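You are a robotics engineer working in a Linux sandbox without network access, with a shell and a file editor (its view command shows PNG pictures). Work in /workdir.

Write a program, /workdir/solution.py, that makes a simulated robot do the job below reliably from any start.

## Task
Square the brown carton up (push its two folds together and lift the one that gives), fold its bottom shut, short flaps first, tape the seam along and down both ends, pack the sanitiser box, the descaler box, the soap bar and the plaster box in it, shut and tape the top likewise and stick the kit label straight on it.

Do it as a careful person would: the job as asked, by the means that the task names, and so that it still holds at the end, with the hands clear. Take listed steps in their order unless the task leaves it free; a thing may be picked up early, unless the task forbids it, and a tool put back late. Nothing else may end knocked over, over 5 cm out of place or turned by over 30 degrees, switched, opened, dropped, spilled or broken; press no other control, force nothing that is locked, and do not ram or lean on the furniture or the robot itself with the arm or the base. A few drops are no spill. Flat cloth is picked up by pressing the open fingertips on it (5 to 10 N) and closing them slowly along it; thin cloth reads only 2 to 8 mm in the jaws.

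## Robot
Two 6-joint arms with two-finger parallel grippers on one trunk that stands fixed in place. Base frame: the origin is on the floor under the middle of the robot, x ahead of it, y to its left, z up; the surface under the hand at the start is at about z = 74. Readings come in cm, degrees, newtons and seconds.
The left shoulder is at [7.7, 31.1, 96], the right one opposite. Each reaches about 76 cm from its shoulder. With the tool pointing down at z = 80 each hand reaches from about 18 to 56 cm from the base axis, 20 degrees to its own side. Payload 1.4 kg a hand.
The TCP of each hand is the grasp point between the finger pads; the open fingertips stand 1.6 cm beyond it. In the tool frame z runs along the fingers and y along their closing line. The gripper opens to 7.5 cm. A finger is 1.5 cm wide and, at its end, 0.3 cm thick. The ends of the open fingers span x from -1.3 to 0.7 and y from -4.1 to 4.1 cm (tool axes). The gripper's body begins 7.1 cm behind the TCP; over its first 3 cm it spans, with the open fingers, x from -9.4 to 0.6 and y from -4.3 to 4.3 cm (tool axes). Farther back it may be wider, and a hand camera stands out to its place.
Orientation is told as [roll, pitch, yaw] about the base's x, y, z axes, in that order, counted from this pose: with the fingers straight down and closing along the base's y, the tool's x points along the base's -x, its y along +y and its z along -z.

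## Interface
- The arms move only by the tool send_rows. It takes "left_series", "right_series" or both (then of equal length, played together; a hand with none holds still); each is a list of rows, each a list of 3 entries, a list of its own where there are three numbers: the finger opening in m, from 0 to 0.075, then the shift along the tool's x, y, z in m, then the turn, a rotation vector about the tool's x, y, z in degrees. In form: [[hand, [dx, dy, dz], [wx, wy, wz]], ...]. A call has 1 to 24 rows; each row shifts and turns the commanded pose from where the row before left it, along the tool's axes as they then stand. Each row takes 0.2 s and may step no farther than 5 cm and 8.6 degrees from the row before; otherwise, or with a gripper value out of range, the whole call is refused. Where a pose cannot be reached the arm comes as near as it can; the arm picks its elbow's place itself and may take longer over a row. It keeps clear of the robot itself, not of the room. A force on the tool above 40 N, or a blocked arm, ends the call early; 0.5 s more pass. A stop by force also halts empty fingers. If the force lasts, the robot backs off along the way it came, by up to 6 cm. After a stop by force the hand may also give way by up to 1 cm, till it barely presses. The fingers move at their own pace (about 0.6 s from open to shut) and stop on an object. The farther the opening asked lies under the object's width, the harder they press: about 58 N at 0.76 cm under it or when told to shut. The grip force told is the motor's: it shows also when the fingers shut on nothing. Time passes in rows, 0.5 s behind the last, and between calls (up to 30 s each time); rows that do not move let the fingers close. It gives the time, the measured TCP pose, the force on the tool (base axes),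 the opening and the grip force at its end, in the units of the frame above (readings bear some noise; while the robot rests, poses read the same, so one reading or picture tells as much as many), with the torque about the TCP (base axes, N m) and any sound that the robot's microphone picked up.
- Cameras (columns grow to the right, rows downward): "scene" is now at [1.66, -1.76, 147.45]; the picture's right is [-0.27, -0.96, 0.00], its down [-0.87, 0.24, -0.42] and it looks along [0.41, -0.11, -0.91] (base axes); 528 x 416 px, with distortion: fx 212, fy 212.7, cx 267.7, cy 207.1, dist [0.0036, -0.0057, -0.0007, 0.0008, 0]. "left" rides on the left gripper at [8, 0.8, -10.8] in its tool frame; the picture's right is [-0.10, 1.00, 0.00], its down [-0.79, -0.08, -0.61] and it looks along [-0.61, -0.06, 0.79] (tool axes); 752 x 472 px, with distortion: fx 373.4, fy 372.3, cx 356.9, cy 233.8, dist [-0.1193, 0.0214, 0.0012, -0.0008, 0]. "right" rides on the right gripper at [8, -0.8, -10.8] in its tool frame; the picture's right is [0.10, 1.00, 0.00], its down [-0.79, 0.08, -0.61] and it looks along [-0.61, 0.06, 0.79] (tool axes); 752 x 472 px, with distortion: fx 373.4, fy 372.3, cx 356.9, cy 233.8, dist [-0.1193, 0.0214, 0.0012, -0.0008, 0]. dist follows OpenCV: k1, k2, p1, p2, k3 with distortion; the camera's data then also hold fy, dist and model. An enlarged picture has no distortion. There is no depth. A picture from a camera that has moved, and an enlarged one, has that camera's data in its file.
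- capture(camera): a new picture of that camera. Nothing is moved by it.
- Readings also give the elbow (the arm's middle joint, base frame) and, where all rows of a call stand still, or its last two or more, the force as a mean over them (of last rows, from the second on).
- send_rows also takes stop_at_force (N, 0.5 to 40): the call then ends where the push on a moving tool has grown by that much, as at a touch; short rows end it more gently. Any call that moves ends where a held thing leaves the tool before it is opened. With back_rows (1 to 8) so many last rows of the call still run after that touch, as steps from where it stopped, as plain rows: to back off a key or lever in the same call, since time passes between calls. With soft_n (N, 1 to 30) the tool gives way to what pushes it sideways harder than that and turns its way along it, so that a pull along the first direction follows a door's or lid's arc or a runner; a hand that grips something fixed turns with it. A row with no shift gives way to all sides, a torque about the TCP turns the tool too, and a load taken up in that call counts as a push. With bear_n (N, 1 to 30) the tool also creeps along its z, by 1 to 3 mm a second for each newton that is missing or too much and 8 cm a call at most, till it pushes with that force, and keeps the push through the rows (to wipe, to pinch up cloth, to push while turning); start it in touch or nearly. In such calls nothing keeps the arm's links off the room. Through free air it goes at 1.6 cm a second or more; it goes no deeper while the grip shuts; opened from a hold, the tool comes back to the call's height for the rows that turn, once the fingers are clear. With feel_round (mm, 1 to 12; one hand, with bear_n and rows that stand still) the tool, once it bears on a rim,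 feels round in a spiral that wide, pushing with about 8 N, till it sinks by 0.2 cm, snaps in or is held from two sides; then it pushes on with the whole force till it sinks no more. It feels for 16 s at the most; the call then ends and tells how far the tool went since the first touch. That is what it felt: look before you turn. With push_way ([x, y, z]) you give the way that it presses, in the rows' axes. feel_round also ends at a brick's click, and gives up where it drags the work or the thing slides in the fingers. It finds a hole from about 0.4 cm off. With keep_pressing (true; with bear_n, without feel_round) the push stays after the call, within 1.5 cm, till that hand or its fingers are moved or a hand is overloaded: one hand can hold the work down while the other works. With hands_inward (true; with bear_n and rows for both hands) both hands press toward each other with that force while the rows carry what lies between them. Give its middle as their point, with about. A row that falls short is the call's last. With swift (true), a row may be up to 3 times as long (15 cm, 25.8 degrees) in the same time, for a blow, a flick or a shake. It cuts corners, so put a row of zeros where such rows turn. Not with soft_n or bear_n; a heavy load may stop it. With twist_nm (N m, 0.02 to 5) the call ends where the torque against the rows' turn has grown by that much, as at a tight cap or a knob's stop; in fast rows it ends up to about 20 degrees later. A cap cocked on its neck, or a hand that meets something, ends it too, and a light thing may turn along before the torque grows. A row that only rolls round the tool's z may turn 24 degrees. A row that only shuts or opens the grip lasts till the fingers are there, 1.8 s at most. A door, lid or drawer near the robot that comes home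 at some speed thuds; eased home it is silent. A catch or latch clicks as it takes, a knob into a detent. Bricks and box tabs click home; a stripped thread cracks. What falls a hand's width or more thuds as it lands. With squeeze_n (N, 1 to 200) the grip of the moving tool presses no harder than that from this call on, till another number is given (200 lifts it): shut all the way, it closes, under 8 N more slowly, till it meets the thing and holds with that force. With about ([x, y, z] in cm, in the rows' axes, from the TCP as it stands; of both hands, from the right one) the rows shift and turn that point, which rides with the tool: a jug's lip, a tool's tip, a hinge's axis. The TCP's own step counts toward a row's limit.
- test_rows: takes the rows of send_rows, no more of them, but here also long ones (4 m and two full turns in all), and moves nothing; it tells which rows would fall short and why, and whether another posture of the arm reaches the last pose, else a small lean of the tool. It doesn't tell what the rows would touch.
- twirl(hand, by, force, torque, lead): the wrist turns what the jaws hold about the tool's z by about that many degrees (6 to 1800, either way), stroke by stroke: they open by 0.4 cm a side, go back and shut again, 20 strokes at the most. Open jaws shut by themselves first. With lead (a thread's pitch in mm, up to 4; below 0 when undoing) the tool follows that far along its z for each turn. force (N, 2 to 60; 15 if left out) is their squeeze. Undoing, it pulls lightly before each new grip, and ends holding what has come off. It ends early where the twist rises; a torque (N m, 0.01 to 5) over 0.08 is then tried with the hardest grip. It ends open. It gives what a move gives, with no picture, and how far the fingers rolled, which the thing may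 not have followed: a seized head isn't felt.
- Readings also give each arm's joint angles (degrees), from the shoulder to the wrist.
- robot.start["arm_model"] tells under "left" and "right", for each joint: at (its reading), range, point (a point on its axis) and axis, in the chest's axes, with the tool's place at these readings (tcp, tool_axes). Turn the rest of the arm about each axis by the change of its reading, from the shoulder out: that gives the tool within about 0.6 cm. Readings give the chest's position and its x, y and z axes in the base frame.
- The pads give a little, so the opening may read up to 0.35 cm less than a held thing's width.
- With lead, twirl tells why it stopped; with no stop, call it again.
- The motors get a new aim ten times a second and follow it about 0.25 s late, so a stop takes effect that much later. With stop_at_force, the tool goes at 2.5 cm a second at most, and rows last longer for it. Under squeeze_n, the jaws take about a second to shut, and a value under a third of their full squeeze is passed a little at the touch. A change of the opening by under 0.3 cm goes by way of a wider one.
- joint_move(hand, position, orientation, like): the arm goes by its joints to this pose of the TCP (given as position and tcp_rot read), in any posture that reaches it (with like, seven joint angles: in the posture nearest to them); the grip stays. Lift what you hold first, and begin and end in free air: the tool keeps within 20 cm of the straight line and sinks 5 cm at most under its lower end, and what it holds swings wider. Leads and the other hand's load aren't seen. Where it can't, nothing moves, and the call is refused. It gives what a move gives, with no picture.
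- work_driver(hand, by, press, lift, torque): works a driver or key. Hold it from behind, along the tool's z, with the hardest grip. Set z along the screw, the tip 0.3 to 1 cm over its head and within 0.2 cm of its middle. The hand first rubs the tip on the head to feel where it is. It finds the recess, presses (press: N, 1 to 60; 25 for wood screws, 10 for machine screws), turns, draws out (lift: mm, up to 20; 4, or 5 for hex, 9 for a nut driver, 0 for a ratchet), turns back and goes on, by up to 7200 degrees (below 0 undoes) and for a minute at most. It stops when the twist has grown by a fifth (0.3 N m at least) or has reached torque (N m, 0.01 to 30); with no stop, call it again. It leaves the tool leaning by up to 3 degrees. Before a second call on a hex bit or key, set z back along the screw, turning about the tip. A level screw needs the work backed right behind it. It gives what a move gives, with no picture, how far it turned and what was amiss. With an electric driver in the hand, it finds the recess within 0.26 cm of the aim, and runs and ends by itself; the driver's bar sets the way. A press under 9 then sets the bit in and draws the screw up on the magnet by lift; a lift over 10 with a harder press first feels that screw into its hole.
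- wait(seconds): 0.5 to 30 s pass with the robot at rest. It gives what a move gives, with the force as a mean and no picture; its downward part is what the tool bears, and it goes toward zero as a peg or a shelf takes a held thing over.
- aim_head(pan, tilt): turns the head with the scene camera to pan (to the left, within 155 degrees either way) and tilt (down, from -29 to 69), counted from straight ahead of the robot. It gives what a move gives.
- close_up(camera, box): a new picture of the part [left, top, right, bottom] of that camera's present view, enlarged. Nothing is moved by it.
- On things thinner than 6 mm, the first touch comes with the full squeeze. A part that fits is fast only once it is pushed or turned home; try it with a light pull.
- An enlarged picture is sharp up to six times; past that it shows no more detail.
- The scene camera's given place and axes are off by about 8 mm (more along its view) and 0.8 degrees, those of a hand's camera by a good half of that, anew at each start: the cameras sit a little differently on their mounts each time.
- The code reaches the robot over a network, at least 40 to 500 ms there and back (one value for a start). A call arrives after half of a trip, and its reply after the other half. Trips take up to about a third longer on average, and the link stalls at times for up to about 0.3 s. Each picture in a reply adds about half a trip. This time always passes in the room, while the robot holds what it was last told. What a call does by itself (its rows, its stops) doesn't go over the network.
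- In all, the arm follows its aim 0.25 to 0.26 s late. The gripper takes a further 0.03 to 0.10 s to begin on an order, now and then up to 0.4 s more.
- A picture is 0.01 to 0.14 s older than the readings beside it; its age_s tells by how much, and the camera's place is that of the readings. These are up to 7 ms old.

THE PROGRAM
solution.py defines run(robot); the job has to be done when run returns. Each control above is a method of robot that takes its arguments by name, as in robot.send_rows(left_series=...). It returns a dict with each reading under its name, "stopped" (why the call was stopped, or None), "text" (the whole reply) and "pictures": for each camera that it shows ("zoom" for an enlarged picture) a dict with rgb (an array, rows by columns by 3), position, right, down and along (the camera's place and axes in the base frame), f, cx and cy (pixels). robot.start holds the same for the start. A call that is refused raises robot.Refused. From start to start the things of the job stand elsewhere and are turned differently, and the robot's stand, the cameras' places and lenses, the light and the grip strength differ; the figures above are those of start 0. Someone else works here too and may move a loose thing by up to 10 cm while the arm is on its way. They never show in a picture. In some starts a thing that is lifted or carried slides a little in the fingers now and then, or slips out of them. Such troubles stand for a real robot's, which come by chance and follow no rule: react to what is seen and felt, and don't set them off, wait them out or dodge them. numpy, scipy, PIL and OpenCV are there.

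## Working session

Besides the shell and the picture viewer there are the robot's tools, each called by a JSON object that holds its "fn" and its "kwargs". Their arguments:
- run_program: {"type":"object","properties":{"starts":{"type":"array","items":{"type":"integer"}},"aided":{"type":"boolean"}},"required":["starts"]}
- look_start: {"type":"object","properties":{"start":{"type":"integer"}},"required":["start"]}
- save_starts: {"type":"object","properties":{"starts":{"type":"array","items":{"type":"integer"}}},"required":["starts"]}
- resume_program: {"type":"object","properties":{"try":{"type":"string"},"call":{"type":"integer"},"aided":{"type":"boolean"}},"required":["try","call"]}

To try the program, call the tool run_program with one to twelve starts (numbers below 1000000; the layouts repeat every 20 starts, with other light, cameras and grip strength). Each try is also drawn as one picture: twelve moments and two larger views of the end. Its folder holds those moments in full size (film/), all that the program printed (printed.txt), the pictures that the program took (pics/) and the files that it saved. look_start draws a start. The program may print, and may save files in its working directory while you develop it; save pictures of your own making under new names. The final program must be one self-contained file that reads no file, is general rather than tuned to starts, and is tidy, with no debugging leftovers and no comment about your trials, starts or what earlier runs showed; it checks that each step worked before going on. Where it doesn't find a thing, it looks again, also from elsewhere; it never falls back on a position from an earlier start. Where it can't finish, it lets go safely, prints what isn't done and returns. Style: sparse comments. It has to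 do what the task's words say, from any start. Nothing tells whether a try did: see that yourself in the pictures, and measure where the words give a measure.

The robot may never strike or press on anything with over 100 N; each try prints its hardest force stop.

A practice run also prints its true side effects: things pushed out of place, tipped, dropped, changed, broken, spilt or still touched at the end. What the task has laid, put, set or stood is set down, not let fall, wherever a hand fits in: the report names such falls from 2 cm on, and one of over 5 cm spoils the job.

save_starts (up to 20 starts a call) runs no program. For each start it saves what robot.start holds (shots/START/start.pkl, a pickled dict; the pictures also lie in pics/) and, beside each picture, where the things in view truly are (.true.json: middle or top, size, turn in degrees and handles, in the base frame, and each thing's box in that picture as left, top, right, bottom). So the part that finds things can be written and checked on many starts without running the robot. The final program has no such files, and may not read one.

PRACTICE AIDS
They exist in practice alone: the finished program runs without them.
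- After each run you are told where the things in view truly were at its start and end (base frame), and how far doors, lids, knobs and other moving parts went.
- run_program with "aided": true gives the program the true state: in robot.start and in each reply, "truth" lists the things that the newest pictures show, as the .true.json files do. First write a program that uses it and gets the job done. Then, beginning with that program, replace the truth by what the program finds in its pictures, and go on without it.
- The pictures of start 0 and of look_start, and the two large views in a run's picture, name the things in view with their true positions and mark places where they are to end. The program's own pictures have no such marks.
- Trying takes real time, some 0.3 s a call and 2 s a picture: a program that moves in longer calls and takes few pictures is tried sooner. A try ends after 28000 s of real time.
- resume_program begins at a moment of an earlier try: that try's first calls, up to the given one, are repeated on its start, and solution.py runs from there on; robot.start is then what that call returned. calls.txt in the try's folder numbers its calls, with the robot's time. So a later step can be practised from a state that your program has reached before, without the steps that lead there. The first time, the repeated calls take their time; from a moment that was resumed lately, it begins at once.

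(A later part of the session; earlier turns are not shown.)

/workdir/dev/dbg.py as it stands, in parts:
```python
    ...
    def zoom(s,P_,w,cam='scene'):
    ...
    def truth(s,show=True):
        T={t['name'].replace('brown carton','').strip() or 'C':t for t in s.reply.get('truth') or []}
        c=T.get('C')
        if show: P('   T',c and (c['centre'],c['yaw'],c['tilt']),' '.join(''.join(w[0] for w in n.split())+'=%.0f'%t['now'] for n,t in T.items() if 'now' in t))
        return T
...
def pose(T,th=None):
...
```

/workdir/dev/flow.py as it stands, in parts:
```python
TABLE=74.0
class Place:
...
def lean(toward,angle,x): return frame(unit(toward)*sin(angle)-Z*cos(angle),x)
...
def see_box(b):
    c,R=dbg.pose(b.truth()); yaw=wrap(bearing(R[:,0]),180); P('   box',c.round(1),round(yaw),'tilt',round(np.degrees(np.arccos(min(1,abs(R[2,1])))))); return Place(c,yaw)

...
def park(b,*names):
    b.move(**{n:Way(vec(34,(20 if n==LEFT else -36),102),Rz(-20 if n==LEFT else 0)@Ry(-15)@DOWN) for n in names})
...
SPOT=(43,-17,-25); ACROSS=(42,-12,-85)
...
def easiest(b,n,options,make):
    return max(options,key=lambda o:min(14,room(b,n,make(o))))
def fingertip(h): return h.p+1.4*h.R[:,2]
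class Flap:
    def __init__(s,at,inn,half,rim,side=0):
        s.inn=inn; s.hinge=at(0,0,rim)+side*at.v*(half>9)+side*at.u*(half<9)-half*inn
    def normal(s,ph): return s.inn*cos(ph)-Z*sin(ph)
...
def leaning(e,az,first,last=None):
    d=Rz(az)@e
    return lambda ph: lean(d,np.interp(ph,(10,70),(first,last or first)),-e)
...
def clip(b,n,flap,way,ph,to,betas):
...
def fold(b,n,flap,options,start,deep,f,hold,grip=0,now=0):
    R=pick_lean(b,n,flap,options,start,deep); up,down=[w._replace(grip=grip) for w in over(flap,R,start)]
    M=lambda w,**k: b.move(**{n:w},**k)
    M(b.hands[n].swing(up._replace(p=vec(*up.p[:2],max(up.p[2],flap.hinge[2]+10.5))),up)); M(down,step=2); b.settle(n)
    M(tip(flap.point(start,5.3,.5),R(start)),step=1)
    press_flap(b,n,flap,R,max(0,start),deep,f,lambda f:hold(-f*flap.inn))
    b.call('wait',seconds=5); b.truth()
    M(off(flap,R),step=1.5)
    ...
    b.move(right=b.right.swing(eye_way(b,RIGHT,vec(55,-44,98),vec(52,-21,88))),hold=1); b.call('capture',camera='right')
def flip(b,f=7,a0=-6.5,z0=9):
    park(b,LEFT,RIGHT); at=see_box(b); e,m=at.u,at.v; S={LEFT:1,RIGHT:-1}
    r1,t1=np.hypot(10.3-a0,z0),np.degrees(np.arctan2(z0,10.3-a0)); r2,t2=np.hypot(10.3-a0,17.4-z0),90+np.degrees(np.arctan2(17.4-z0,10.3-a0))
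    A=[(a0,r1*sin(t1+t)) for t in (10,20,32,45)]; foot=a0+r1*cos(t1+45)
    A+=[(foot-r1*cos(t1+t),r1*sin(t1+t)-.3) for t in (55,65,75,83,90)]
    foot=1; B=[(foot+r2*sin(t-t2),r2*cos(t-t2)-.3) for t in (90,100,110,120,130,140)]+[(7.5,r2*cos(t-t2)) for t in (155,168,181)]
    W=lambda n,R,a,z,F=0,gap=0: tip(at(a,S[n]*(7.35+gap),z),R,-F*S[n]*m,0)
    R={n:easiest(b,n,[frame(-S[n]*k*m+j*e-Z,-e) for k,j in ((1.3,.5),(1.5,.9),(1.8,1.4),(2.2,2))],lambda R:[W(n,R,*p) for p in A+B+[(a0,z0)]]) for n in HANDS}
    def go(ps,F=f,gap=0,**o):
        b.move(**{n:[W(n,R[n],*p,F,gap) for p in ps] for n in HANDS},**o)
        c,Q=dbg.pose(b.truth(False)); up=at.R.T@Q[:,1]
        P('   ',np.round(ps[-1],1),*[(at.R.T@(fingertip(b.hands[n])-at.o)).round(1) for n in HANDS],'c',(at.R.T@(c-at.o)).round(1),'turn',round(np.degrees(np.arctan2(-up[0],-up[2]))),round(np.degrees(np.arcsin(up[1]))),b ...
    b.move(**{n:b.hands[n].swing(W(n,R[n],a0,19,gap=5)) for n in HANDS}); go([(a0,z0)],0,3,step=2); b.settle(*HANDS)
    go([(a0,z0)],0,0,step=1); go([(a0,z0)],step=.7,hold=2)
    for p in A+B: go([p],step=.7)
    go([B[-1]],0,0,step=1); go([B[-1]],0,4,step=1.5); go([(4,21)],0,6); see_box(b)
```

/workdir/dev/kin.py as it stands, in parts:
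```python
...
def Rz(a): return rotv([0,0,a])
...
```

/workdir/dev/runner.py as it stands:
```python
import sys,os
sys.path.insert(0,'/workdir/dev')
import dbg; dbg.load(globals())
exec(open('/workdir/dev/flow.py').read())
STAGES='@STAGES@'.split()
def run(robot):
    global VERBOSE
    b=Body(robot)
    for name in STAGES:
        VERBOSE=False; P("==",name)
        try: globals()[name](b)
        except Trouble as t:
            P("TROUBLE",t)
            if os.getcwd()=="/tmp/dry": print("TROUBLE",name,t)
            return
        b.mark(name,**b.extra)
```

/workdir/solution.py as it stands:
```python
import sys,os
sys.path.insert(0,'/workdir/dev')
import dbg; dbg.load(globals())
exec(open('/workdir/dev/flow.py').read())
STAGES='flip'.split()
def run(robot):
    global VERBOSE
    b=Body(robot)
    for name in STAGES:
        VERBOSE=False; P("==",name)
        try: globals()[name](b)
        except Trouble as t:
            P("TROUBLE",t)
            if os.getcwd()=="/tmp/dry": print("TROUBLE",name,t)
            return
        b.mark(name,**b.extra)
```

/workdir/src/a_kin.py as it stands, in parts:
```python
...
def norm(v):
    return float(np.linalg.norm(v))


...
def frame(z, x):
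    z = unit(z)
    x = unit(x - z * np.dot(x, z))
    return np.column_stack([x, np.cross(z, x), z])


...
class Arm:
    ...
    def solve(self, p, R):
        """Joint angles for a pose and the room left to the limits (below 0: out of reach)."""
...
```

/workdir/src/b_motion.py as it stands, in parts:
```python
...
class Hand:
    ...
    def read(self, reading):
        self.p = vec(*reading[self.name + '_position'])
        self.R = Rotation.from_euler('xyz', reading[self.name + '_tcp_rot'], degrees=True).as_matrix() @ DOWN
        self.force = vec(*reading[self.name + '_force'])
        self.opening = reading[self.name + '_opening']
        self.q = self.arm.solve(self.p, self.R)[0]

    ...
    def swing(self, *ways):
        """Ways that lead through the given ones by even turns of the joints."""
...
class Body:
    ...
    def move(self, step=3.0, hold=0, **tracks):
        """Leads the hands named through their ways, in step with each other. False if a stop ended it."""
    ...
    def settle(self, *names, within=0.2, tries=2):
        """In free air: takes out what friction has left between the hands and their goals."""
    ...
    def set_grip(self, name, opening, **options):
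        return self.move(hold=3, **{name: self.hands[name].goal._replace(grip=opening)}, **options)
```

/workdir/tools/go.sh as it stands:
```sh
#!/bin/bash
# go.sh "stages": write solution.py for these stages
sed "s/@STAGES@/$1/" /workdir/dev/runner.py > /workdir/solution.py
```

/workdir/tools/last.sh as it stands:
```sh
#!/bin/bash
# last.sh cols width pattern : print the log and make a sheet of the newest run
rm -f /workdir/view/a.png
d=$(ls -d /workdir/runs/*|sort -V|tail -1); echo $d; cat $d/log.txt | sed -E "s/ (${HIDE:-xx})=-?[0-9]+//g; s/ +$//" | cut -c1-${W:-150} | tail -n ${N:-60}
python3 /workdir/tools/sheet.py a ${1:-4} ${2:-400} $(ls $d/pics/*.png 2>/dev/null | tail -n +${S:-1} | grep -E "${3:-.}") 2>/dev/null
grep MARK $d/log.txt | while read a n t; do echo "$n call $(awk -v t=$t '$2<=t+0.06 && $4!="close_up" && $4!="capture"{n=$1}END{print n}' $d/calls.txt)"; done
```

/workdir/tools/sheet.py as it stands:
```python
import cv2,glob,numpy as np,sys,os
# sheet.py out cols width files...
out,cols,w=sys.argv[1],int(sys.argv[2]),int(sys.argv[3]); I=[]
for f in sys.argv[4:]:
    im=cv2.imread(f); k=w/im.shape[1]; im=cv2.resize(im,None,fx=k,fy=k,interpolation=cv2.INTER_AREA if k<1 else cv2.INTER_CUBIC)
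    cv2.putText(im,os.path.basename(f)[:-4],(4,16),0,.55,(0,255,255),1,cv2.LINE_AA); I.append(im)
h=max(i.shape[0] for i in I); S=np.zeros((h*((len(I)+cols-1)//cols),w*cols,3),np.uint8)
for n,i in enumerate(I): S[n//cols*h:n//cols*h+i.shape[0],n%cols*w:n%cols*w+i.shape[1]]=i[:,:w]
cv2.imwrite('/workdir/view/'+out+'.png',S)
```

```bash
cd /workdir; HIDE="bw|.tf|rw" tools/last.sh
```

```text
/workdir/runs/082_start2
resumed /workdir/runs/081_start2/states.pkl
== flip
   T ([40.9, -25.3, 86.1], -9.0, 90) fbf=90 lbf=90 lw=88 bbf=90
   box [ 42.2 -18.3  86.1] -10 tilt 0
    [-6.5  9. ] [-6.9 10.5  8.5] [ -6.7 -10.1   8.9] c [ 0.   0.  12.1] turn 0 0
    [-6.5  9. ] [-6.1  7.8  9.1] [-6.7 -7.6  8.8] c [ 0.4 -0.  12.1] turn 0 0
    [-6.5  9. ] [-5.9  7.7  9.2] [-6.5 -7.5  8.8] c [ 0.6  0.  12.1] turn 0 0
    [-6.5 11.8] [-6.6  7.7 10.9] [-6.1 -7.4 11.7] c [ 1.1  0.5 13.6] turn 4 -6
    [-6.5 14.2] [-6.9  7.7 13. ] [-6.2 -7.3 14.1] c [ 1.1  0.6 14.7] turn 12 -7
    [-6.5 16.5] [-7.1  7.7 15.1] [-6.2 -7.3 16.6] c [ 1.1  0.5 15.8] turn 20 -9
    [-6.5 18.2] [-7.1  7.7 16.8] [-6.2 -7.3 18.2] c [ 1.1  0.4 16.3] turn 28 -8
    [-3.2 18.6] [-3.8  7.5 18.1] [-2.8 -7.5 18.6] c [ 4.2  0.1 16.2] turn 36 -5
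    [ 0.1 18.7] [-0.2  7.4 18.6] [ 0.5 -7.6 18.8] c [ 7.4 -0.1 16. ] turn 40 -4
    [ 3.4 18.3] [ 3.4  7.4 19. ] [ 3.5 -7.6 18.2] c [10.6 -0.3 15.5] turn 43 1
    [ 5.9 17.5] [ 6.6  7.2 19.7] [ 6.5 -7.6 18.8] c [13.2 -0.4 15.1] turn 52 2
    [ 8.  16.5] [ 9.2  7.1 19.9] [ 9.  -7.7 18.2] c [15.1 -0.5 14.5] turn 60 2
    [-7.4 16.5] [-8.2  7.8 14.8] [-7.2 -7.2 16.7] c [-0.5  0.6 16.1] turn 28 -7
    [-4.4 17.7] [-5.   7.6 16.7] [-3.7 -7.4 18. ] c [ 2.8  0.3 16.2] turn 40 -6
    [-1.1 18.4] [-1.5  7.5 17.9] [-0.8 -7.5 18.6] c [ 5.7 -0.2 15.7] turn 51 -2
    [ 2.1 18.4] [ 2.4  7.6 18.2] [ 2.2 -7.4 18.5] c [ 8.4 -0.5 14.4] turn 62 3
    [ 5.4 18. ] [ 5.3  7.6 17.4] [ 5.4 -7.3 18.1] c [ 8.5 -0.5 11.1] turn 91 1
    [ 8.5 16.9] [ 8.5  7.4 16.9] [ 8.4 -7.4 17. ] c [11.7 -0.2 10.5] turn 90 0
    [ 7.5 14.7] [ 8.8  7.2 16.8] [ 8.4 -7.6 15.7] c [11.8 -0.2 10.3] turn 90 2
    [ 7.5 11.7] [ 9.2  7.1 16.5] [ 8.4 -7.6 13.5] c [12.1 -0.5 10.3] turn 90 3
    [7.5 8.1] [8.4 7.5 9.3] [ 8.2 -7.4  9.9] c [12.2 -0.5 10.3] turn 90 5
    [7.5 8.1] [8.1 7.5 8.8] [ 8.  -7.8  8.4] c [12.1 -0.7 10.3] turn 90 4
    [7.5 8.1] [ 7.7 11.3  7.9] [  7.9 -11.4   8.3] c [12.1 -0.7 10.3] turn 90 4
    [ 4 21] [ 4.1 13.1 21.7] [  4.4 -13.4  21.1] c [12.1 -0.7 10.3] turn 90 4
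   T ([52.3, -28.0, 84.3], 76.0, 88) lw=88 lbf=90 fbf=90 bbf=90
   box [ 54.1 -21.1  84.3] 74 tilt 90
MARK flip 451.5
flip call 219
```

```bash
cd /workdir
python3 - <<'E'
s=open('dev/flow.py').read()
i=s.index('def flip(')
s=s[:i]+'''def rolled(h,p,d,q6):
    R=frame(d,-X)
    for _ in range(4): R=R@Rz(-h.arm.side*ROLL*(q6-h.arm.solve(tip(p,R).p,R)[0][5]))
    return R
ROLL=-1
def flip(b,f=9,z0=11):
    park(b,LEFT,RIGHT); at=see_box(b); e,m=at.u,at.v; S={LEFT:1,RIGHT:-1}
    def W(n,d,z,q6,F=0,gap=0):
        p=at(0,S[n]*(7.35+gap),z); return tip(p,rolled(b.hands[n],p,d,q6),-F*S[n]*m,0)
    Q=SENSE*np.linspace(-112,112,9)
    D={n:easiest(b,n,[-S[n]*m+j*e-k*Z for k,j in ((.55,0),(.5,.25),(.4,.4),(.3,.5))],lambda d:[W(n,d,z,q*.8) for z,q in [(z0,Q[0]),(6.4,Q[-1])]+[(17,q) for q in Q]]) for n in HANDS}
    P(D)
    def go(z,q,F=f,gap=0,**o):
        b.move(**{n:W(n,D[n],z,q,F,gap) for n in HANDS},**o)
        c,Q=dbg.pose(b.truth(False)); up=at.R.T@Q[:,1]
        P('   ',z,q,*[(at.R.T@(fingertip(b.hands[n])-at.o)).round(1) for n in HANDS],'c',(at.R.T@(c-at.o)).round(1),'turn',round(np.degrees(np.arctan2(-up[0],-up[2]))),round(np.degrees(np.arcsin(up[1]))),b.heard or '', *([b.hands[n].R[:,0].round(1) for n in HANDS] if os.getcwd()=='/tmp/dry' else []))
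    b.move(**{n:b.hands[n].swing(W(n,D[n],21,Q[0],gap=5)) for n in HANDS}); go(z0,Q[0],0,3,step=2); b.settle(*HANDS)
    go(z0,Q[0],0,0,step=1); go(z0,Q[0],step=.7,hold=2); go(17,Q[0],step=1)
    for q in Q[1:]: go(17,q,step=2)
    go(12,q,step=1); go(8,q,step=1); go(6,q,step=1)
    go(6,q,0,0,step=1); go(6,q,0,4,step=1.5); go(21,q,0,6); see_box(b)
SENSE=1
'''
open('dev/flow.py','w').write(s)
E
cat tools/dry.py; BOX=42.2,-18.3,86.1,-10,-1 python3 tools/dry.py runs/081_start2/gun_down.pkl; cat /tmp/dry/log.txt
```

```text
import sys,pickle,runpy,os,json,numpy as np
sys.path.insert(0,'/workdir/dev')
from kin import *
class Mock:
    Refused=RuntimeError
    def __init__(s,st):
        s.start=st; s.r=dict(st); s.c={h:(V(*st[h+'_position']),ori(*st[h+'_tcp_rot'])) for h in('left','right')}
    def send_rows(s,left_series=None,right_series=None,**kw):
        s.r=dict(s.r)
        for h,rows in(('left',left_series),('right',right_series)):
            if not rows: continue
            p,R=s.c[h]
            for g,d,w in rows:
                assert np.linalg.norm(d)<=.05 and np.linalg.norm(w)<=8.6 and 0<=g<=.075,(g,d,w)
                p=p+R@np.array(d)*100; R=R@rotv(w)
            s.c[h]=(p,R); s.r[h+'_position']=p.tolist(); s.r[h+'_tcp_rot']=rpy(R).tolist(); s.r[h+'_opening']=g*100
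        s.r['stopped']=None
        return s.r
    def __getattr__(s,n): return lambda **k: s.r
a=sys.argv[1]
st=pickle.load(open(f'/workdir/shots/{a}/start.pkl' if a.isdigit() else a,'rb'))
if a.isdigit(): st['truth']=json.load(open(f'/workdir/shots/{a}/pics/000_scene.true.json'))['things']
for t in st['truth']:
    if a.isdigit() and 'back bottom' in t['name']: t['now']=-22
os.makedirs('/tmp/dry',exist_ok=True); os.chdir('/tmp/dry')
runpy.run_path('/workdir/solution.py')['run'](Mock(st)); print('dry ok')
dry ok
resumed /workdir/runs/081_start2/states.pkl
== flip
   T ([40.7, -25.2, 86.1], -10.0, 90) rw=88 rbf=90 fbf=90 ftf=1 bbf=90 lbf=90 bw=92 btf=1
   box [ 42.2 -18.3  86.1] -10 tilt 0
{'left': array([-0.17, -0.98, -0.55]), 'right': array([ 0.17,  0.98, -0.55])}
    11 -112.0 [ 0.1 10.   9.9] [ -0.7 -10.2  10.8] c [ 0.   0.  12.1] turn 0 0  [ 0.9  0.1 -0.4] [-0.1 -0.5 -0.9]
    11 -112.0 [ 1.1  6.6 11. ] [-0.4 -7.1 11.8] c [ 0.   0.  12.1] turn 0 0  [ 0.9  0.  -0.3] [ 0.1 -0.5 -0.9]
    11 -112.0 [-0.6  3.  13.7] [-0.9 -4.6 13.3] c [ 0.   0.  12.1] turn 0 0  [ 1.  -0.1 -0.3] [ 0.1 -0.4 -0.9]
    17 -112.0 [-1.1  3.3 21.3] [-0.6 -4.5 19.9] c [ 0.   0.  12.1] turn 0 0  [ 1.  -0.1 -0.3] [ 0.1 -0.4 -0.9]
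    17 -84.0 [-1.1  3.3 18.9] [-0.9 -4.5 19. ] c [ 0.   0.  12.1] turn 0 0  [ 0.7  0.1 -0.7] [-0.4 -0.3 -0.9]
    17 -56.0 [-0.9  3.7 18.9] [-0.7 -5.1 18.9] c [ 0.   0.  12.1] turn 0 0  [ 0.3  0.3 -0.9] [-0.8 -0.1 -0.6]
    17 -28.0 [-1.1  3.8 18.8] [-0.7 -5.5 18.7] c [ 0.   0.  12.1] turn 0 0  [-0.2  0.4 -0.9] [-1.   0.1 -0.1]
    17 0.0 [-1.1  4.1 18.6] [-1.  -5.9 17.5] c [ 0.   0.  12.1] turn 0 0  [-0.7  0.4 -0.6] [-0.9  0.3  0.3]
    17 28.0 [-1.   4.4 18.2] [-1.  -6.1 17.4] c [ 0.   0.  12.1] turn 0 0  [-0.9  0.3 -0.2] [-0.5  0.5  0.7]
    17 56.0 [-1.1  4.6 18.1] [-1.  -6.3 17.9] c [ 0.   0.  12.1] turn 0 0  [-1.   0.1  0.3] [-0.1  0.5  0.9]
    17 84.0 [-1.   4.7 19.6] [-1.2 -6.3 17.7] c [ 0.   0.  12.1] turn 0 0  [-0.7 -0.1  0.7] [0.4 0.4 0.8]
    17 112.0 [-1.4  4.4 19.5] [-1.3 -5.9 17.8] c [ 0.   0.  12.1] turn 0 0  [-0.4 -0.3  0.9] [0.8 0.2 0.6]
    12 112.0 [-1.6  4.3 12.5] [-1.7 -5.9 11.9] c [ 0.   0.  12.1] turn 0 0  [-0.3 -0.3  0.9] [0.8 0.2 0.6]
    8 112.0 [-1.2  4.1  9.2] [-1.8 -5.9  8. ] c [ 0.   0.  12.1] turn 0 0  [-0.4 -0.3  0.9] [0.8 0.2 0.6]
    6 112.0 [-0.9  4.   7.5] [-1.2 -6.1  6.2] c [ 0.   0.  12.1] turn 0 0  [-0.4 -0.3  0.9] [0.8 0.2 0.6]
    6 112.0 [0.5 6.4 6.1] [-0.4 -7.7  5.6] c [ 0.   0.  12.1] turn 0 0  [-0.3 -0.4  0.9] [0.8 0.2 0.6]
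    6 112.0 [ 0.2 11.   7.2] [ -0.8 -11.9   5.8] c [ 0.   0.  12.1] turn 0 0  [-0.2 -0.4  0.9] [0.9 0.1 0.4]
    21 112.0 [ 0.5 13.2 23. ] [ -0.6 -13.8  21.8] c [ 0.   0.  12.1] turn 0 0  [-0.1 -0.4  0.9] [0.9 0.1 0.4]
   T ([40.7, -25.2, 86.1], -10.0, 90) rw=88 rbf=90 fbf=90 ftf=1 bbf=90 lbf=90 bw=92 btf=1
   box [ 42.2 -18.3  86.1] -10 tilt 0
MARK flip 401.1
```

{"fn": "resume_program", "kwargs": {"try": "081_start2", "call": 191, "aided": true}}

```text
start 2: the program ran to its end; ended at 447 s after 22 calls; force stops 0; side effects: none; picture: runs/083_start2/film.png
truly, at the start (base frame, cm): brown carton middle [46.9, -7.4, 74.2], turned -81.0 degrees; sanitiser box middle [36.3, 16.4, 76.6], turned 75.0 degrees; brown carton inside top [42.5, -8.2, 81.3], turned -81.0 degrees; descaler box middle [38.9, 28.1, 76.3], turned 80.0 degrees; soap bar middle [44.5, 14.5, 76.1], turned 75.0 degrees; plaster box middle [47.1, 26.3, 76.2], turned 80.0 degrees; kit label middle [57.5, 16.2, 81.5], turned -77.0 degrees; brown carton left bottom flap middle [38.2, -5.8, 74.8], turned to 0.0 degrees (shut 90.0, open 0.0); brown carton front bottom flap middle [38.4, -8.9, 74.2], turned to 0.0 degrees (shut 90.0, open 0.0); brown carton left wall middle [46.4, -4.5, 74.8], turned to 2.0 degrees (shut 90.0, open 0.0); brown carton back bottom flap middle [40.7, -22.7, 75.1], turned to 0.0 degrees (shut 90.0, open 0.0); brown carton back wall middle [49.2, -21.2, 75.1], turned to 178.0 degrees (shut 90.0, open 0.0); brown carton left top flap middle [54.5, -3.1, 74.8], turned to 0.0 degrees (shut 90.0, open 0.0); stores board middle [41.7, 21.3, 74.4], turned 77.0 degrees; brown carton front top flap middle [55.4, -6.0, 74.2], turned to 0.0 degrees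 (shut 90.0, open 0.0); brown carton back top flap middle [57.7, -19.8, 75.1], turned to 0.0 degrees (shut 90.0, open 0.0)
truly, at the end (base frame, cm): brown carton middle [42.6, -25.8, 79.2], turned 178.0 degrees; sanitiser box middle [36.3, 16.4, 76.6], turned 75.0 degrees; brown carton inside top [42.9, -18.7, 74.8], turned 178.0 degrees; descaler box middle [38.9, 28.1, 76.3], turned 80.0 degrees; soap bar middle [44.5, 14.5, 76.1], turned 75.0 degrees; plaster box middle [47.1, 26.3, 76.2], turned 80.0 degrees; kit label middle [57.5, 16.2, 81.5], turned -77.0 degrees; brown carton back top flap middle [42.5, -11.5, 87.9], turned to -0.1 degrees (shut 90.0, open 0.0); brown carton front top flap middle [42.6, -25.8, 87.9], turned to 0.6 degrees (shut 90.0, open 0.0); brown carton back wall middle [42.5, -11.5, 79.2], turned to 92.4 degrees (shut 90.0, open 0.0); brown carton right top flap middle [32.4, -18.4, 87.5], turned to 0.5 degrees (shut 90.0, open 0.0); brown carton left top flap middle [52.8, -18.9, 87.5], turned to 0.0 degrees (shut 90.0, open 0.0); red tape gun middle [44.7, -46.3, 76.9], turned 59.0 degrees; brown carton right wall middle [32.4, -18.3, 79.2], turned to 87.6 degrees (shut 90.0, open 0.0); brown carton left wall middle [52.8, -18.9, 79.2], turned to 87.6 degrees (shut 90.0, open 0.0); brown carton back bottom flap middle [42.4, -15.0, 74.2], turned to 90.1 degrees (shut 90.0, open 0.0)
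truly, parts that move: brown carton left bottom flap turns from 90 (shut) to 0 (open) degrees: 0 at the start, 0 to 90 on the way, 89.8 at the end; brown carton front bottom flap turns from 90 (shut) to 0 (open) degrees: 0 at the start, 0 to 90.2 on the way, 90.1 at the end; brown carton left wall turns from 90 (shut) to 0 (open) degrees: 2 at the start, 2 to 87.6 on the way, 87.6 at the end; brown carton back bottom flap turns from 90 (shut) to 0 (open) degrees: 0 at the start, 0 to 90.3 on the way, 90.1 at the end; brown carton back wall turns from 90 (shut) to 0 (open) degrees: 178 at the start, 92.4 to 178 on the way, 92.4 at the end; brown carton left top flap turns from 90 (shut) to 0 (open) degrees: 0 at the start, 0 to 0 on the way, 0 at the end; brown carton front top flap turns from 90 (shut) to 0 (open) degrees: 0 at the start, 0 to 0.6 on the way, 0.6 at the end; brown carton back top flap turns from 90 (shut) to 0 (open) degrees: 0 at the start, -0.1 to 1.1 on the way, -0.1 at the end
```

```bash
cd /workdir; HIDE="bw|.tf|rw" tools/last.sh
```

```text
/workdir/runs/083_start2
resumed /workdir/runs/081_start2/states.pkl
== flip
   T ([40.9, -25.3, 86.1], -9.0, 90) fbf=90 lbf=90 lw=88 bbf=90
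   box [ 42.2 -18.3  86.1] -9 tilt 0
{'left': array([-0.16, -0.99, -0.55]), 'right': array([ 0.16,  0.99, -0.55])}
    11 -112.0 [-0.5 10.6 10.4] [ -0.2 -10.2  10.9] c [ 0.  -0.  12.1] turn 0 0
    11 -112.0 [ 0.   7.7 10.9] [ 0.1 -7.6 10.8] c [ 0.2  0.1 12.2] turn 0 0
    11 -112.0 [ 0.1  7.4 11. ] [ 0.3 -7.4 10.9] c [ 0.4  0.1 12.2] turn 0 0
    17 -112.0 [-2.3  7.  14. ] [ 1.  -6.  18.8] c [-0.6  1.  17.5] turn -5 -21
    17 -84.0 [-2.7  7.1 14.7] [ 1.4 -6.1 18.7] c [ 0.1  0.9 17.7] turn 21 -23
    17 -56.0 [-2.   7.3 15.6] [ 1.3 -6.9 18. ] c [ 0.7  0.3 17.6] turn 44 -18
    17 -28.0 [-1.   7.5 16.2] [ 0.6 -7.2 17.4] c [ 1.3  0.1 17.2] turn 65 -8
    17 0.0 [-0.6  7.6 15.9] [ 0.1 -7.1 17.4] c [ 1.4  0.1 16.5] turn 93 -1
    17 28.0 [-0.4  7.6 15.7] [-0.1 -7.  17.4] c [ 1.2  0.  15.6] turn 123 6
    17 56.0 [-1.1  7.3 14.8] [ 0.2 -7.1 17.4] c [ 0.6 -0.4 14.7] turn 151 11
    17 84.0 [-1.3  7.2 13.8] [ 0.1 -7.  17.6] c [-0.3 -0.8 14. ] turn 179 22
    17 112.0 [-1.1  7.3 14.2] [ 0.3 -7.  17.6] c [-0.6 -0.8 14.3] turn -153 20
    12 112.0 [-1.1  7.2 10. ] [ 0.6 -7.1 13. ] c [-0.5 -0.6 10.5] turn -154 16
    8 112.0 [-1.4  7.2  6. ] [ 0.5 -7.1  9.1] c [-0.  -0.4  6.7] turn 178 13
    6 112.0 [-1.3  7.   5.8] [ 1.5 -7.5  7.3] c [ 0.5 -0.5  5.8] turn 179 5
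    6 112.0 [-0.8  7.4  5.8] [ 1.3 -7.8  6.1] c [ 0.5 -0.4  5.2] turn 180 0
    6 112.0 [-0.4 11.3  5.4] [  0.4 -11.5   6.1] c [ 0.4 -0.3  5.2] turn 180 0
    21 112.0 [ 0.  13.3 21.4] [  0.3 -13.4  20.9] c [ 0.4 -0.3  5.2] turn 180 0
   T ([42.6, -25.8, 79.2], 178.0, 90) lw=88 bbf=90 fbf=90 lbf=90
   box [ 42.6 -18.7  79.2] -1 tilt 0
MARK flip 447.3
flip call 213
```

```bash
cd /workdir
cat tools/plan.py; python3 tools/plan.py; ls -la view | head -20
```

```text
import json,glob,pickle,numpy as np,cv2,sys
sys.path.insert(0,'tools')
def top(c,img,S=3.0):
    xs,ys=np.meshgrid(np.arange(90,10,-1/S),np.arange(50,-80,-1/S),indexing='ij')
    d=np.stack([xs,ys,xs*0+74],-1)-c['position']; z=d@c['along']
    u=c['cx']+c['f']*(d@c['right'])/z; v=c['cy']+c['f']*(d@c['down'])/z
    return cv2.remap(img,u.astype('f4'),v.astype('f4'),cv2.INTER_CUBIC)
I=[];S=3.0
for s in range(20):
    st=pickle.load(open(f'shots/{s}/start.pkl','rb')); c=st['pictures']['scene']
    c={k:np.array(v) for k,v in c.items()}
    im=top(c,c['rgb'][...,::-1].copy(),S)
    T={}
    for f in glob.glob(f'shots/{s}/pics/*.true.json'):
        for t in json.load(open(f))['things']: T[t['name']]=t
    px=lambda p:(int((50-p[1])*S),int((90-p[0])*S))
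    def rect(c,yaw,a0,a1,b0,b1,col):
        e=np.array([np.cos(np.radians(yaw)),np.sin(np.radians(yaw))]); n=np.array([-e[1],e[0]])
        cv2.polylines(im,[np.array([px(c[:2]+e*a+n*b) for a,b in((a0,b0),(a1,b0),(a1,b1),(a0,b1))])],True,col,1)
    out=[s]
    for n,col in(('brown carton',(0,255,255)),('stores board',(0,255,0)),('kit label',(255,0,255)),('red tape gun',(0,0,255))):
        if n not in T: out.append(None); continue
        t=T[n]; p=np.array(t.get('centre',t.get('top')))
        if n=='brown carton': rect(p,t['yaw'],-10,24,-12.2,12.2,col); cv2.circle(im,px(p),2,col,-1)
        else: rect(p,t['yaw'],-t['size'][0]/2,t['size'][0]/2,-t['size'][1]/2,t['size'][1]/2,col)
        out.append((p[0],p[1],t['yaw']))
    print(*[tuple(float(x) for x in o) if isinstance(o,tuple) else o for o in out])
    for y in(30,-30): cv2.circle(im,px((6,y)),int(52*S),(255,128,0),1)
    cv2.drawMarker(im,px((40,0)),(255,255,255),0,8); cv2.drawMarker(im,px((40,-20)),(255,255,255),0,8)
    cv2.putText(im,str(s),(4,18),0,.7,(0,255,255),2); I.append(im)
cv2.imwrite('view/a.png',np.vstack([np.hstack(I[i:i+4]) for i in range(0,20,4)]))
0 (42.5, -13.9, -89.0) (40.0, 11.5, -93.0) (56.8, 11.8, -113.0) None
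1 (33.8, -28.3, -73.0) (26.9, -4.2, -177.0) (43.7, -1.6, -97.0) None
2 (46.9, -7.4, -81.0) (41.7, 21.3, 77.0) (57.5, 16.2, -77.0) None
3 (54.0, -16.2, -108.0) (47.5, 12.7, 96.0) (63.2, 10.0, -90.0) None
4 (51.8, -18.5, -78.0) (44.4, 10.2, -86.0) (60.7, 14.7, -104.0) None
5 (31.7, -20.2, -91.0) (31.7, 18.1, -87.0) (50.1, 8.5, -104.0) None
6 (40.2, -8.7, -70.0) (33.3, 17.8, -91.0) (54.9, 15.2, -120.0) None
7 None None (48.2, 5.0, -90.0) None
8 (42.1, -5.4, -86.0) (35.0, 20.7, 76.0) (51.8, 15.1, -97.0) None
9 (53.8, -18.7, -66.0) (45.3, 8.8, -90.0) (61.4, 13.7, -101.0) None
10 (40.0, -10.5, -67.0) (37.7, 26.2, -89.0) (53.1, 12.1, -69.0) None
11 (37.9, -6.0, -119.0) (32.4, 35.4, 95.0) (49.7, 19.1, -107.0) None
12 (48.1, -23.1, -109.0) (45.4, 2.3, -90.0) (58.9, 4.6, -85.0) None
13 (43.5, -18.3, -96.0) (38.3, 6.9, 94.0) (57.6, 8.3, -109.0) None
14 (32.9, -14.1, -75.0) (29.3, 18.2, -103.0) (49.9, 9.4, -56.0) None
15 (36.4, -11.2, 14.0) (33.6, 24.3, -92.0) (56.6, 21.0, -119.0) None
16 (36.1, -17.6, -95.0) None (48.3, 1.5, -95.0) None
17 (34.5, -16.4, -71.0) None (56.4, -0.6, -98.0) None
18 (42.7, -13.6, -125.0) (31.2, 25.2, 118.0) (48.4, 12.0, -86.0) None
19 (31.4, -13.4, 8.0) None (47.7, 10.9, -99.0) None
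total 9188
drwxr-xr-x  2 agent agent    4096 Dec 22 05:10 .
drwxr-xr-x 10 agent agent    4096 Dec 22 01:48 ..
-rw-r--r--  1 agent agent 2835024 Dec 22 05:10 a.png
-rw-r--r--  1 agent agent  429665 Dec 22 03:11 b.png
-rw-r--r--  1 agent agent 1835682 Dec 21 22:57 m0.png
-rw-r--r--  1 agent agent 1836048 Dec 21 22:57 m1.png
-rw-r--r--  1 agent agent 1808272 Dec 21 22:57 m2.png
-rw-r--r--  1 agent agent  642864 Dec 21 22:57 m3.png
```

View /workdir/view/a.png

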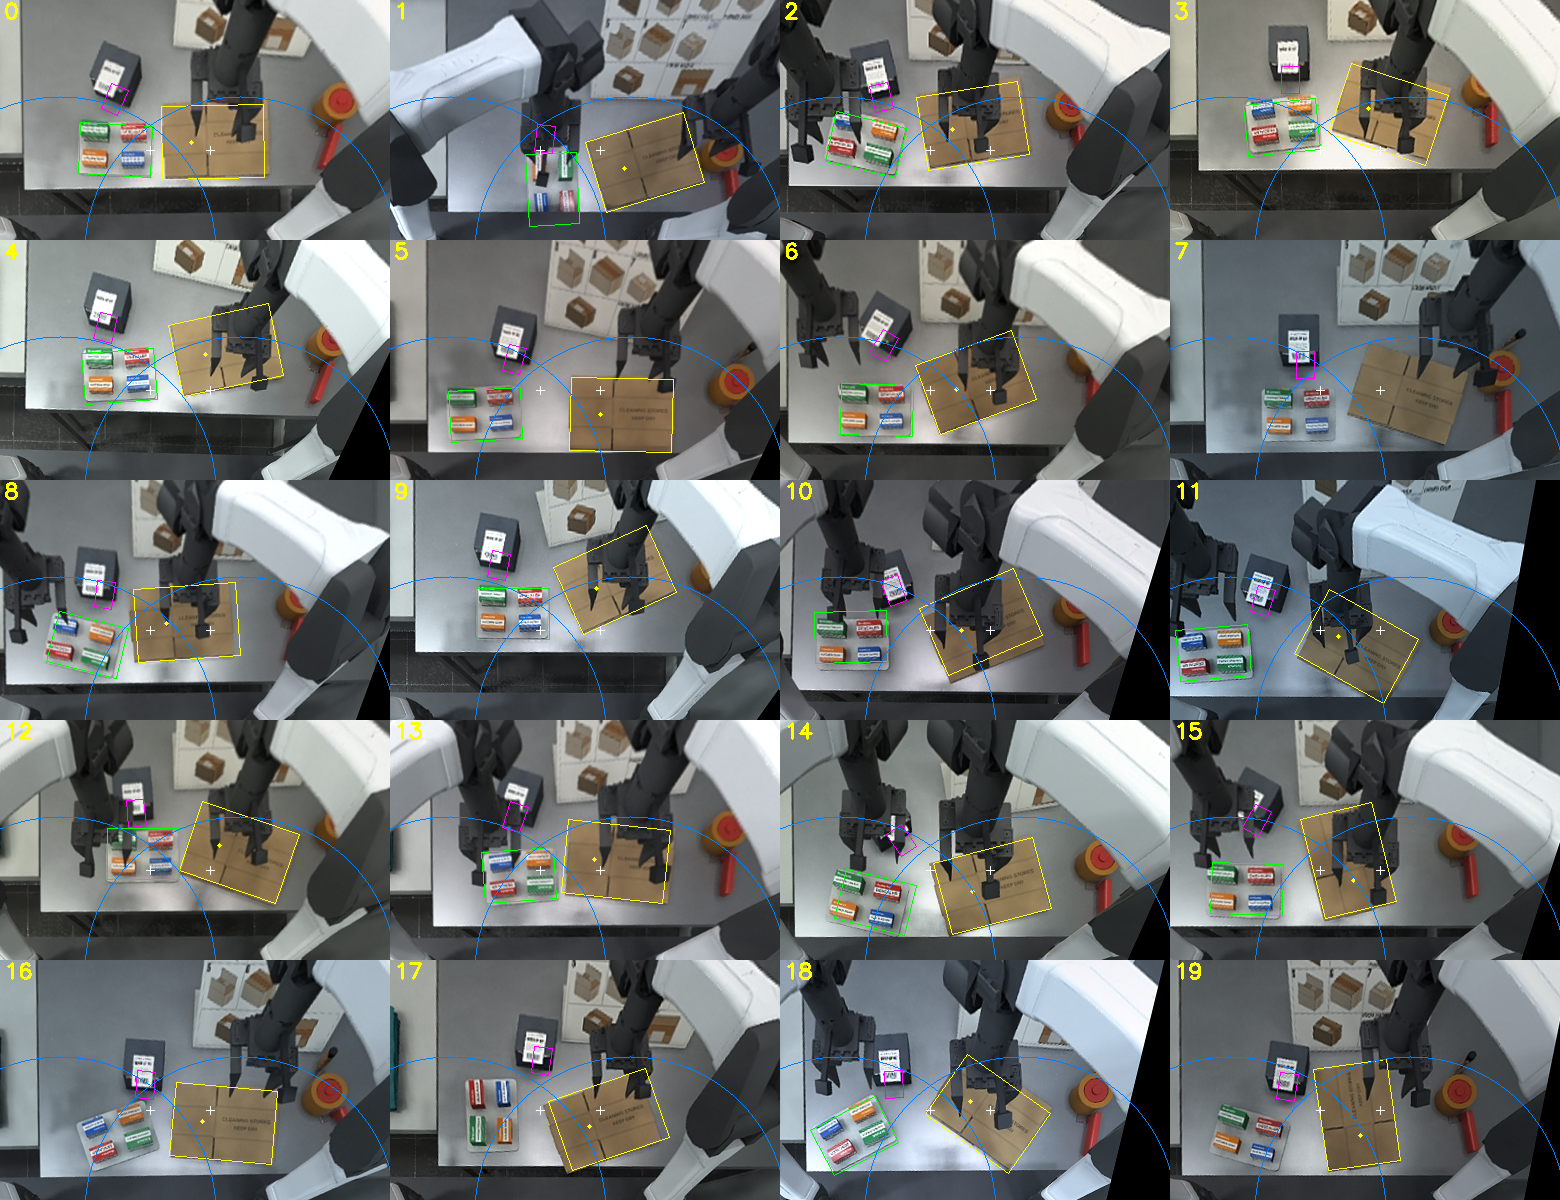

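```bash
cd /workdir
python3 - <<'E'
s=open('dev/flow.py').read()
s=s.replace("side*at.v*(half>9)+side*at.u*(half<9)","side*(at.v if abs(half)>9 else at.u)")
s=s.replace("Q=SENSE*np.linspace(-112,112,9)","Q=np.linspace(-98,98,5)")
s=s.replace("def flip(b,f=9,z0=11):","def flip(b,f=7.5,z0=11):")
s=s.replace("""    for q in Q[1:]: go(17,q,step=2)
    go(12,q,step=1)""","""    for q in Q[1:]: go(17,q,step=2)
    at0=at
    for t in (.33,.67,1):
        at=Place(at0.o+t*(vec(*SPOT[:2],TABLE)-at0.o),at0.yaw+t*(SPOT[2]-at0.yaw)); m=at.v; go(15,q,step=1)
    go(12,q,step=1)""")
s=s.replace("SENSE=1\n","")
s+='''def splay(b,rim=9.9):
    at=see_box(b); e,m=at.u,at.v
    hold,release=clip(b,LEFT,Flap(at,-m,7.17,rim+.35,2),e,0,-15,(40,50,60)); at=see_box(b)
    fold(b,RIGHT,Flap(at,-e,-10.17,rim,-1),[leaning(e,0,l) for l in (-15,-5,5)],0,105,4.5,hold)
    park(b,RIGHT); release()
GOODS={'sanitiser box':(8.2,4.6,3.6),'descaler box':(7.8,4.4,3.0),'soap bar':(7.5,4.6,2.6),'plaster box':(7.0,4.2,2.8)}
def see_good(b,name):
    t=b.truth(False)[name]; P('   ',name,t['centre'],t['yaw'],t.get('tilt')); return vec(*t['centre']),t['yaw']
def on_good(c,yaw,size,s,l,up=0,g=None):
    d=Rz(yaw)@X; return Way(c+s*d+(size[2]/2-.2+up)*Z,lean(d,l,-d),grip=g)
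def pick(b,n,c,yaw,size,s,l):
    G=lambda up,g=None: on_good(c,yaw,size,s,l,up,g); M=lambda w,**k: b.move(**{n:w},**k); h=b.hands[n]
    M(h.swing(G(19,7.5))); M(G(4),step=2); b.settle(n); M(G(0),step=1); b.settle(n); b.set_grip(n,0,squeeze_n=20); P('    grip',h.opening)
    M(G(19),step=2)
def relay(b,name):
    size=GOODS[name]; c,yaw=see_good(b,name); c1=vec(36,-1,TABLE+size[2]/2)
    yaw,l,y1=easiest(b,LEFT,[(yaw+k,l,y1) for l in (0,10,20,30) for k in (0,180) for y1 in (-20,-45,0)],lambda o:[on_good(p,y,size,0,o[1],up) for p,y in ((c,o[0]),(c1,o[2])) for up in (0,19)]); P('   ',yaw,l,y1)
    pick(b,LEFT,c,yaw,size,0,l); G=lambda up,g=None: on_good(c1,y1,size,0,l,up,g)
    b.move(left=b.left.swing(G(19))); b.move(left=G(2),step=2); b.settle(LEFT); b.move(left=G(-.2),step=1,hold=1); b.set_grip(LEFT,7); b.move(left=G(19))
    b.move(left=b.left.swing(Way(vec(34,28,102),DOWN)))
def pack(b):
    for name,(a,row) in zip(GOODS,((2.2,1),(2.6,-1),(-5.9,-1),(-6.1,1))):
        relay(b,name); size=GOODS[name]; c,yaw=see_good(b,name); s,l=(1.5-size[0]/2,10) if a>0 else (size[0]/2-1.7,0)
        yaw=easiest(b,RIGHT,(yaw,yaw+180),lambda y:[on_good(c,y,size,s,l,up) for up in (0,19)])
        pick(b,RIGHT,c,yaw,size,s,l); at=see_box(b)
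        def G(a,k,up,g=None):
            c=at(a,3.1*row*k,.8+size[2]/2+.4*k+up); w=on_good(c,at.yaw,size,s,l,g=g); Q=rot(13*row*k*at.u)
            return w._replace(p=c+Q@(w.p-c),R=Q@w.R)
        a0=min(a,-2.5-s)
        b.move(right=b.right.swing(b.right.goal._replace(p=vec(*b.right.goal.p[:2],99)),G(a0,0,20))); b.move(right=G(a0,0,14),step=2); b.settle(RIGHT)
        def show(): h=b.right; P('     tcp',(at.R.T@(h.p-at.o)).round(1),'err',(at.R.T@(h.p-h.goal.p)).round(1),h.force.round(),(dbg.pose(b.truth(False))[0]-at.o).round(1))
        b.move(right=[G(a0,0,7),G(a0,1,4.3)],step=1); b.settle(RIGHT); show()
        b.move(right=[G(a0,1,1),G(a,1,1)],step=1,hold=1); show(); b.move(right=G(a,1,-.3),step=.7,hold=1); show()
        b.set_grip(RIGHT,size[1]+1.2); b.move(right=[G(a,1,4.3),G(a0,0,7)],step=1); show(); b.move(right=G(a0,0,20),step=2)
        park(b,RIGHT); T=b.truth(False)
        P('   in',[(at.R.T@(vec(*T[k]['centre'])-at.o)).round(1) for k in GOODS if k in T and norm(vec(*T[k]['centre'])-at.o)<12])
    b.zoom(at(0,0,5),50)
'''
open('dev/flow.py','w').write(s)
E
tools/go.sh "splay pack"; python3 tools/dry.py runs/083_start2/flip.pkl; cut -c1-150 /tmp/dry/log.txt | tail -20;  tools/go.sh "flip"; BOX=42.2,-18.3,86.1,-10,-1 python3 tools/dry.py runs/081_start2/gun_down.pkl
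```

```text
TROUBLE pack the right hand cannot reach [36. 14. 97.]
dry ok
resumed /workdir/runs/083_start2/states.pkl
== splay
   T ([42.6, -25.8, 79.2], 178.0, 90) btf=-0 ftf=1 bw=92 ltf=0 rw=88 lw=88 bbf=90 fbf=90 lbf=90
   box [ 42.6 -18.7  79.2] -1 tilt 0
   beta 50
   T ([42.6, -25.8, 79.2], 178.0, 90) btf=-0 ftf=1 bw=92 ltf=0 rw=88 lw=88 bbf=90 fbf=90 lbf=90
   box [ 42.6 -18.7  79.2] -1 tilt 0
    24 49 6.3 4.5 [90, 90, 90] [42.6, -25.8, 79.2] 88
    73 84 6.1 4.5 [90, 90, 90] [42.6, -25.8, 79.2] 88
    105 122 5.3 4.5 [90, 90, 90] [42.6, -25.8, 79.2] 88
   T ([42.6, -25.8, 79.2], 178.0, 90) btf=-0 ftf=1 bw=92 ltf=0 rw=88 lw=88 bbf=90 fbf=90 lbf=90
MARK splay 447.3
== pack
    sanitiser box [36.3, 16.4, 76.6] 75.0 0
    255.0 20 -20
    grip 0.0
    sanitiser box [36.3, 16.4, 76.6] 75.0 0
TROUBLE the right hand cannot reach [36. 14. 97.]
dry ok
```

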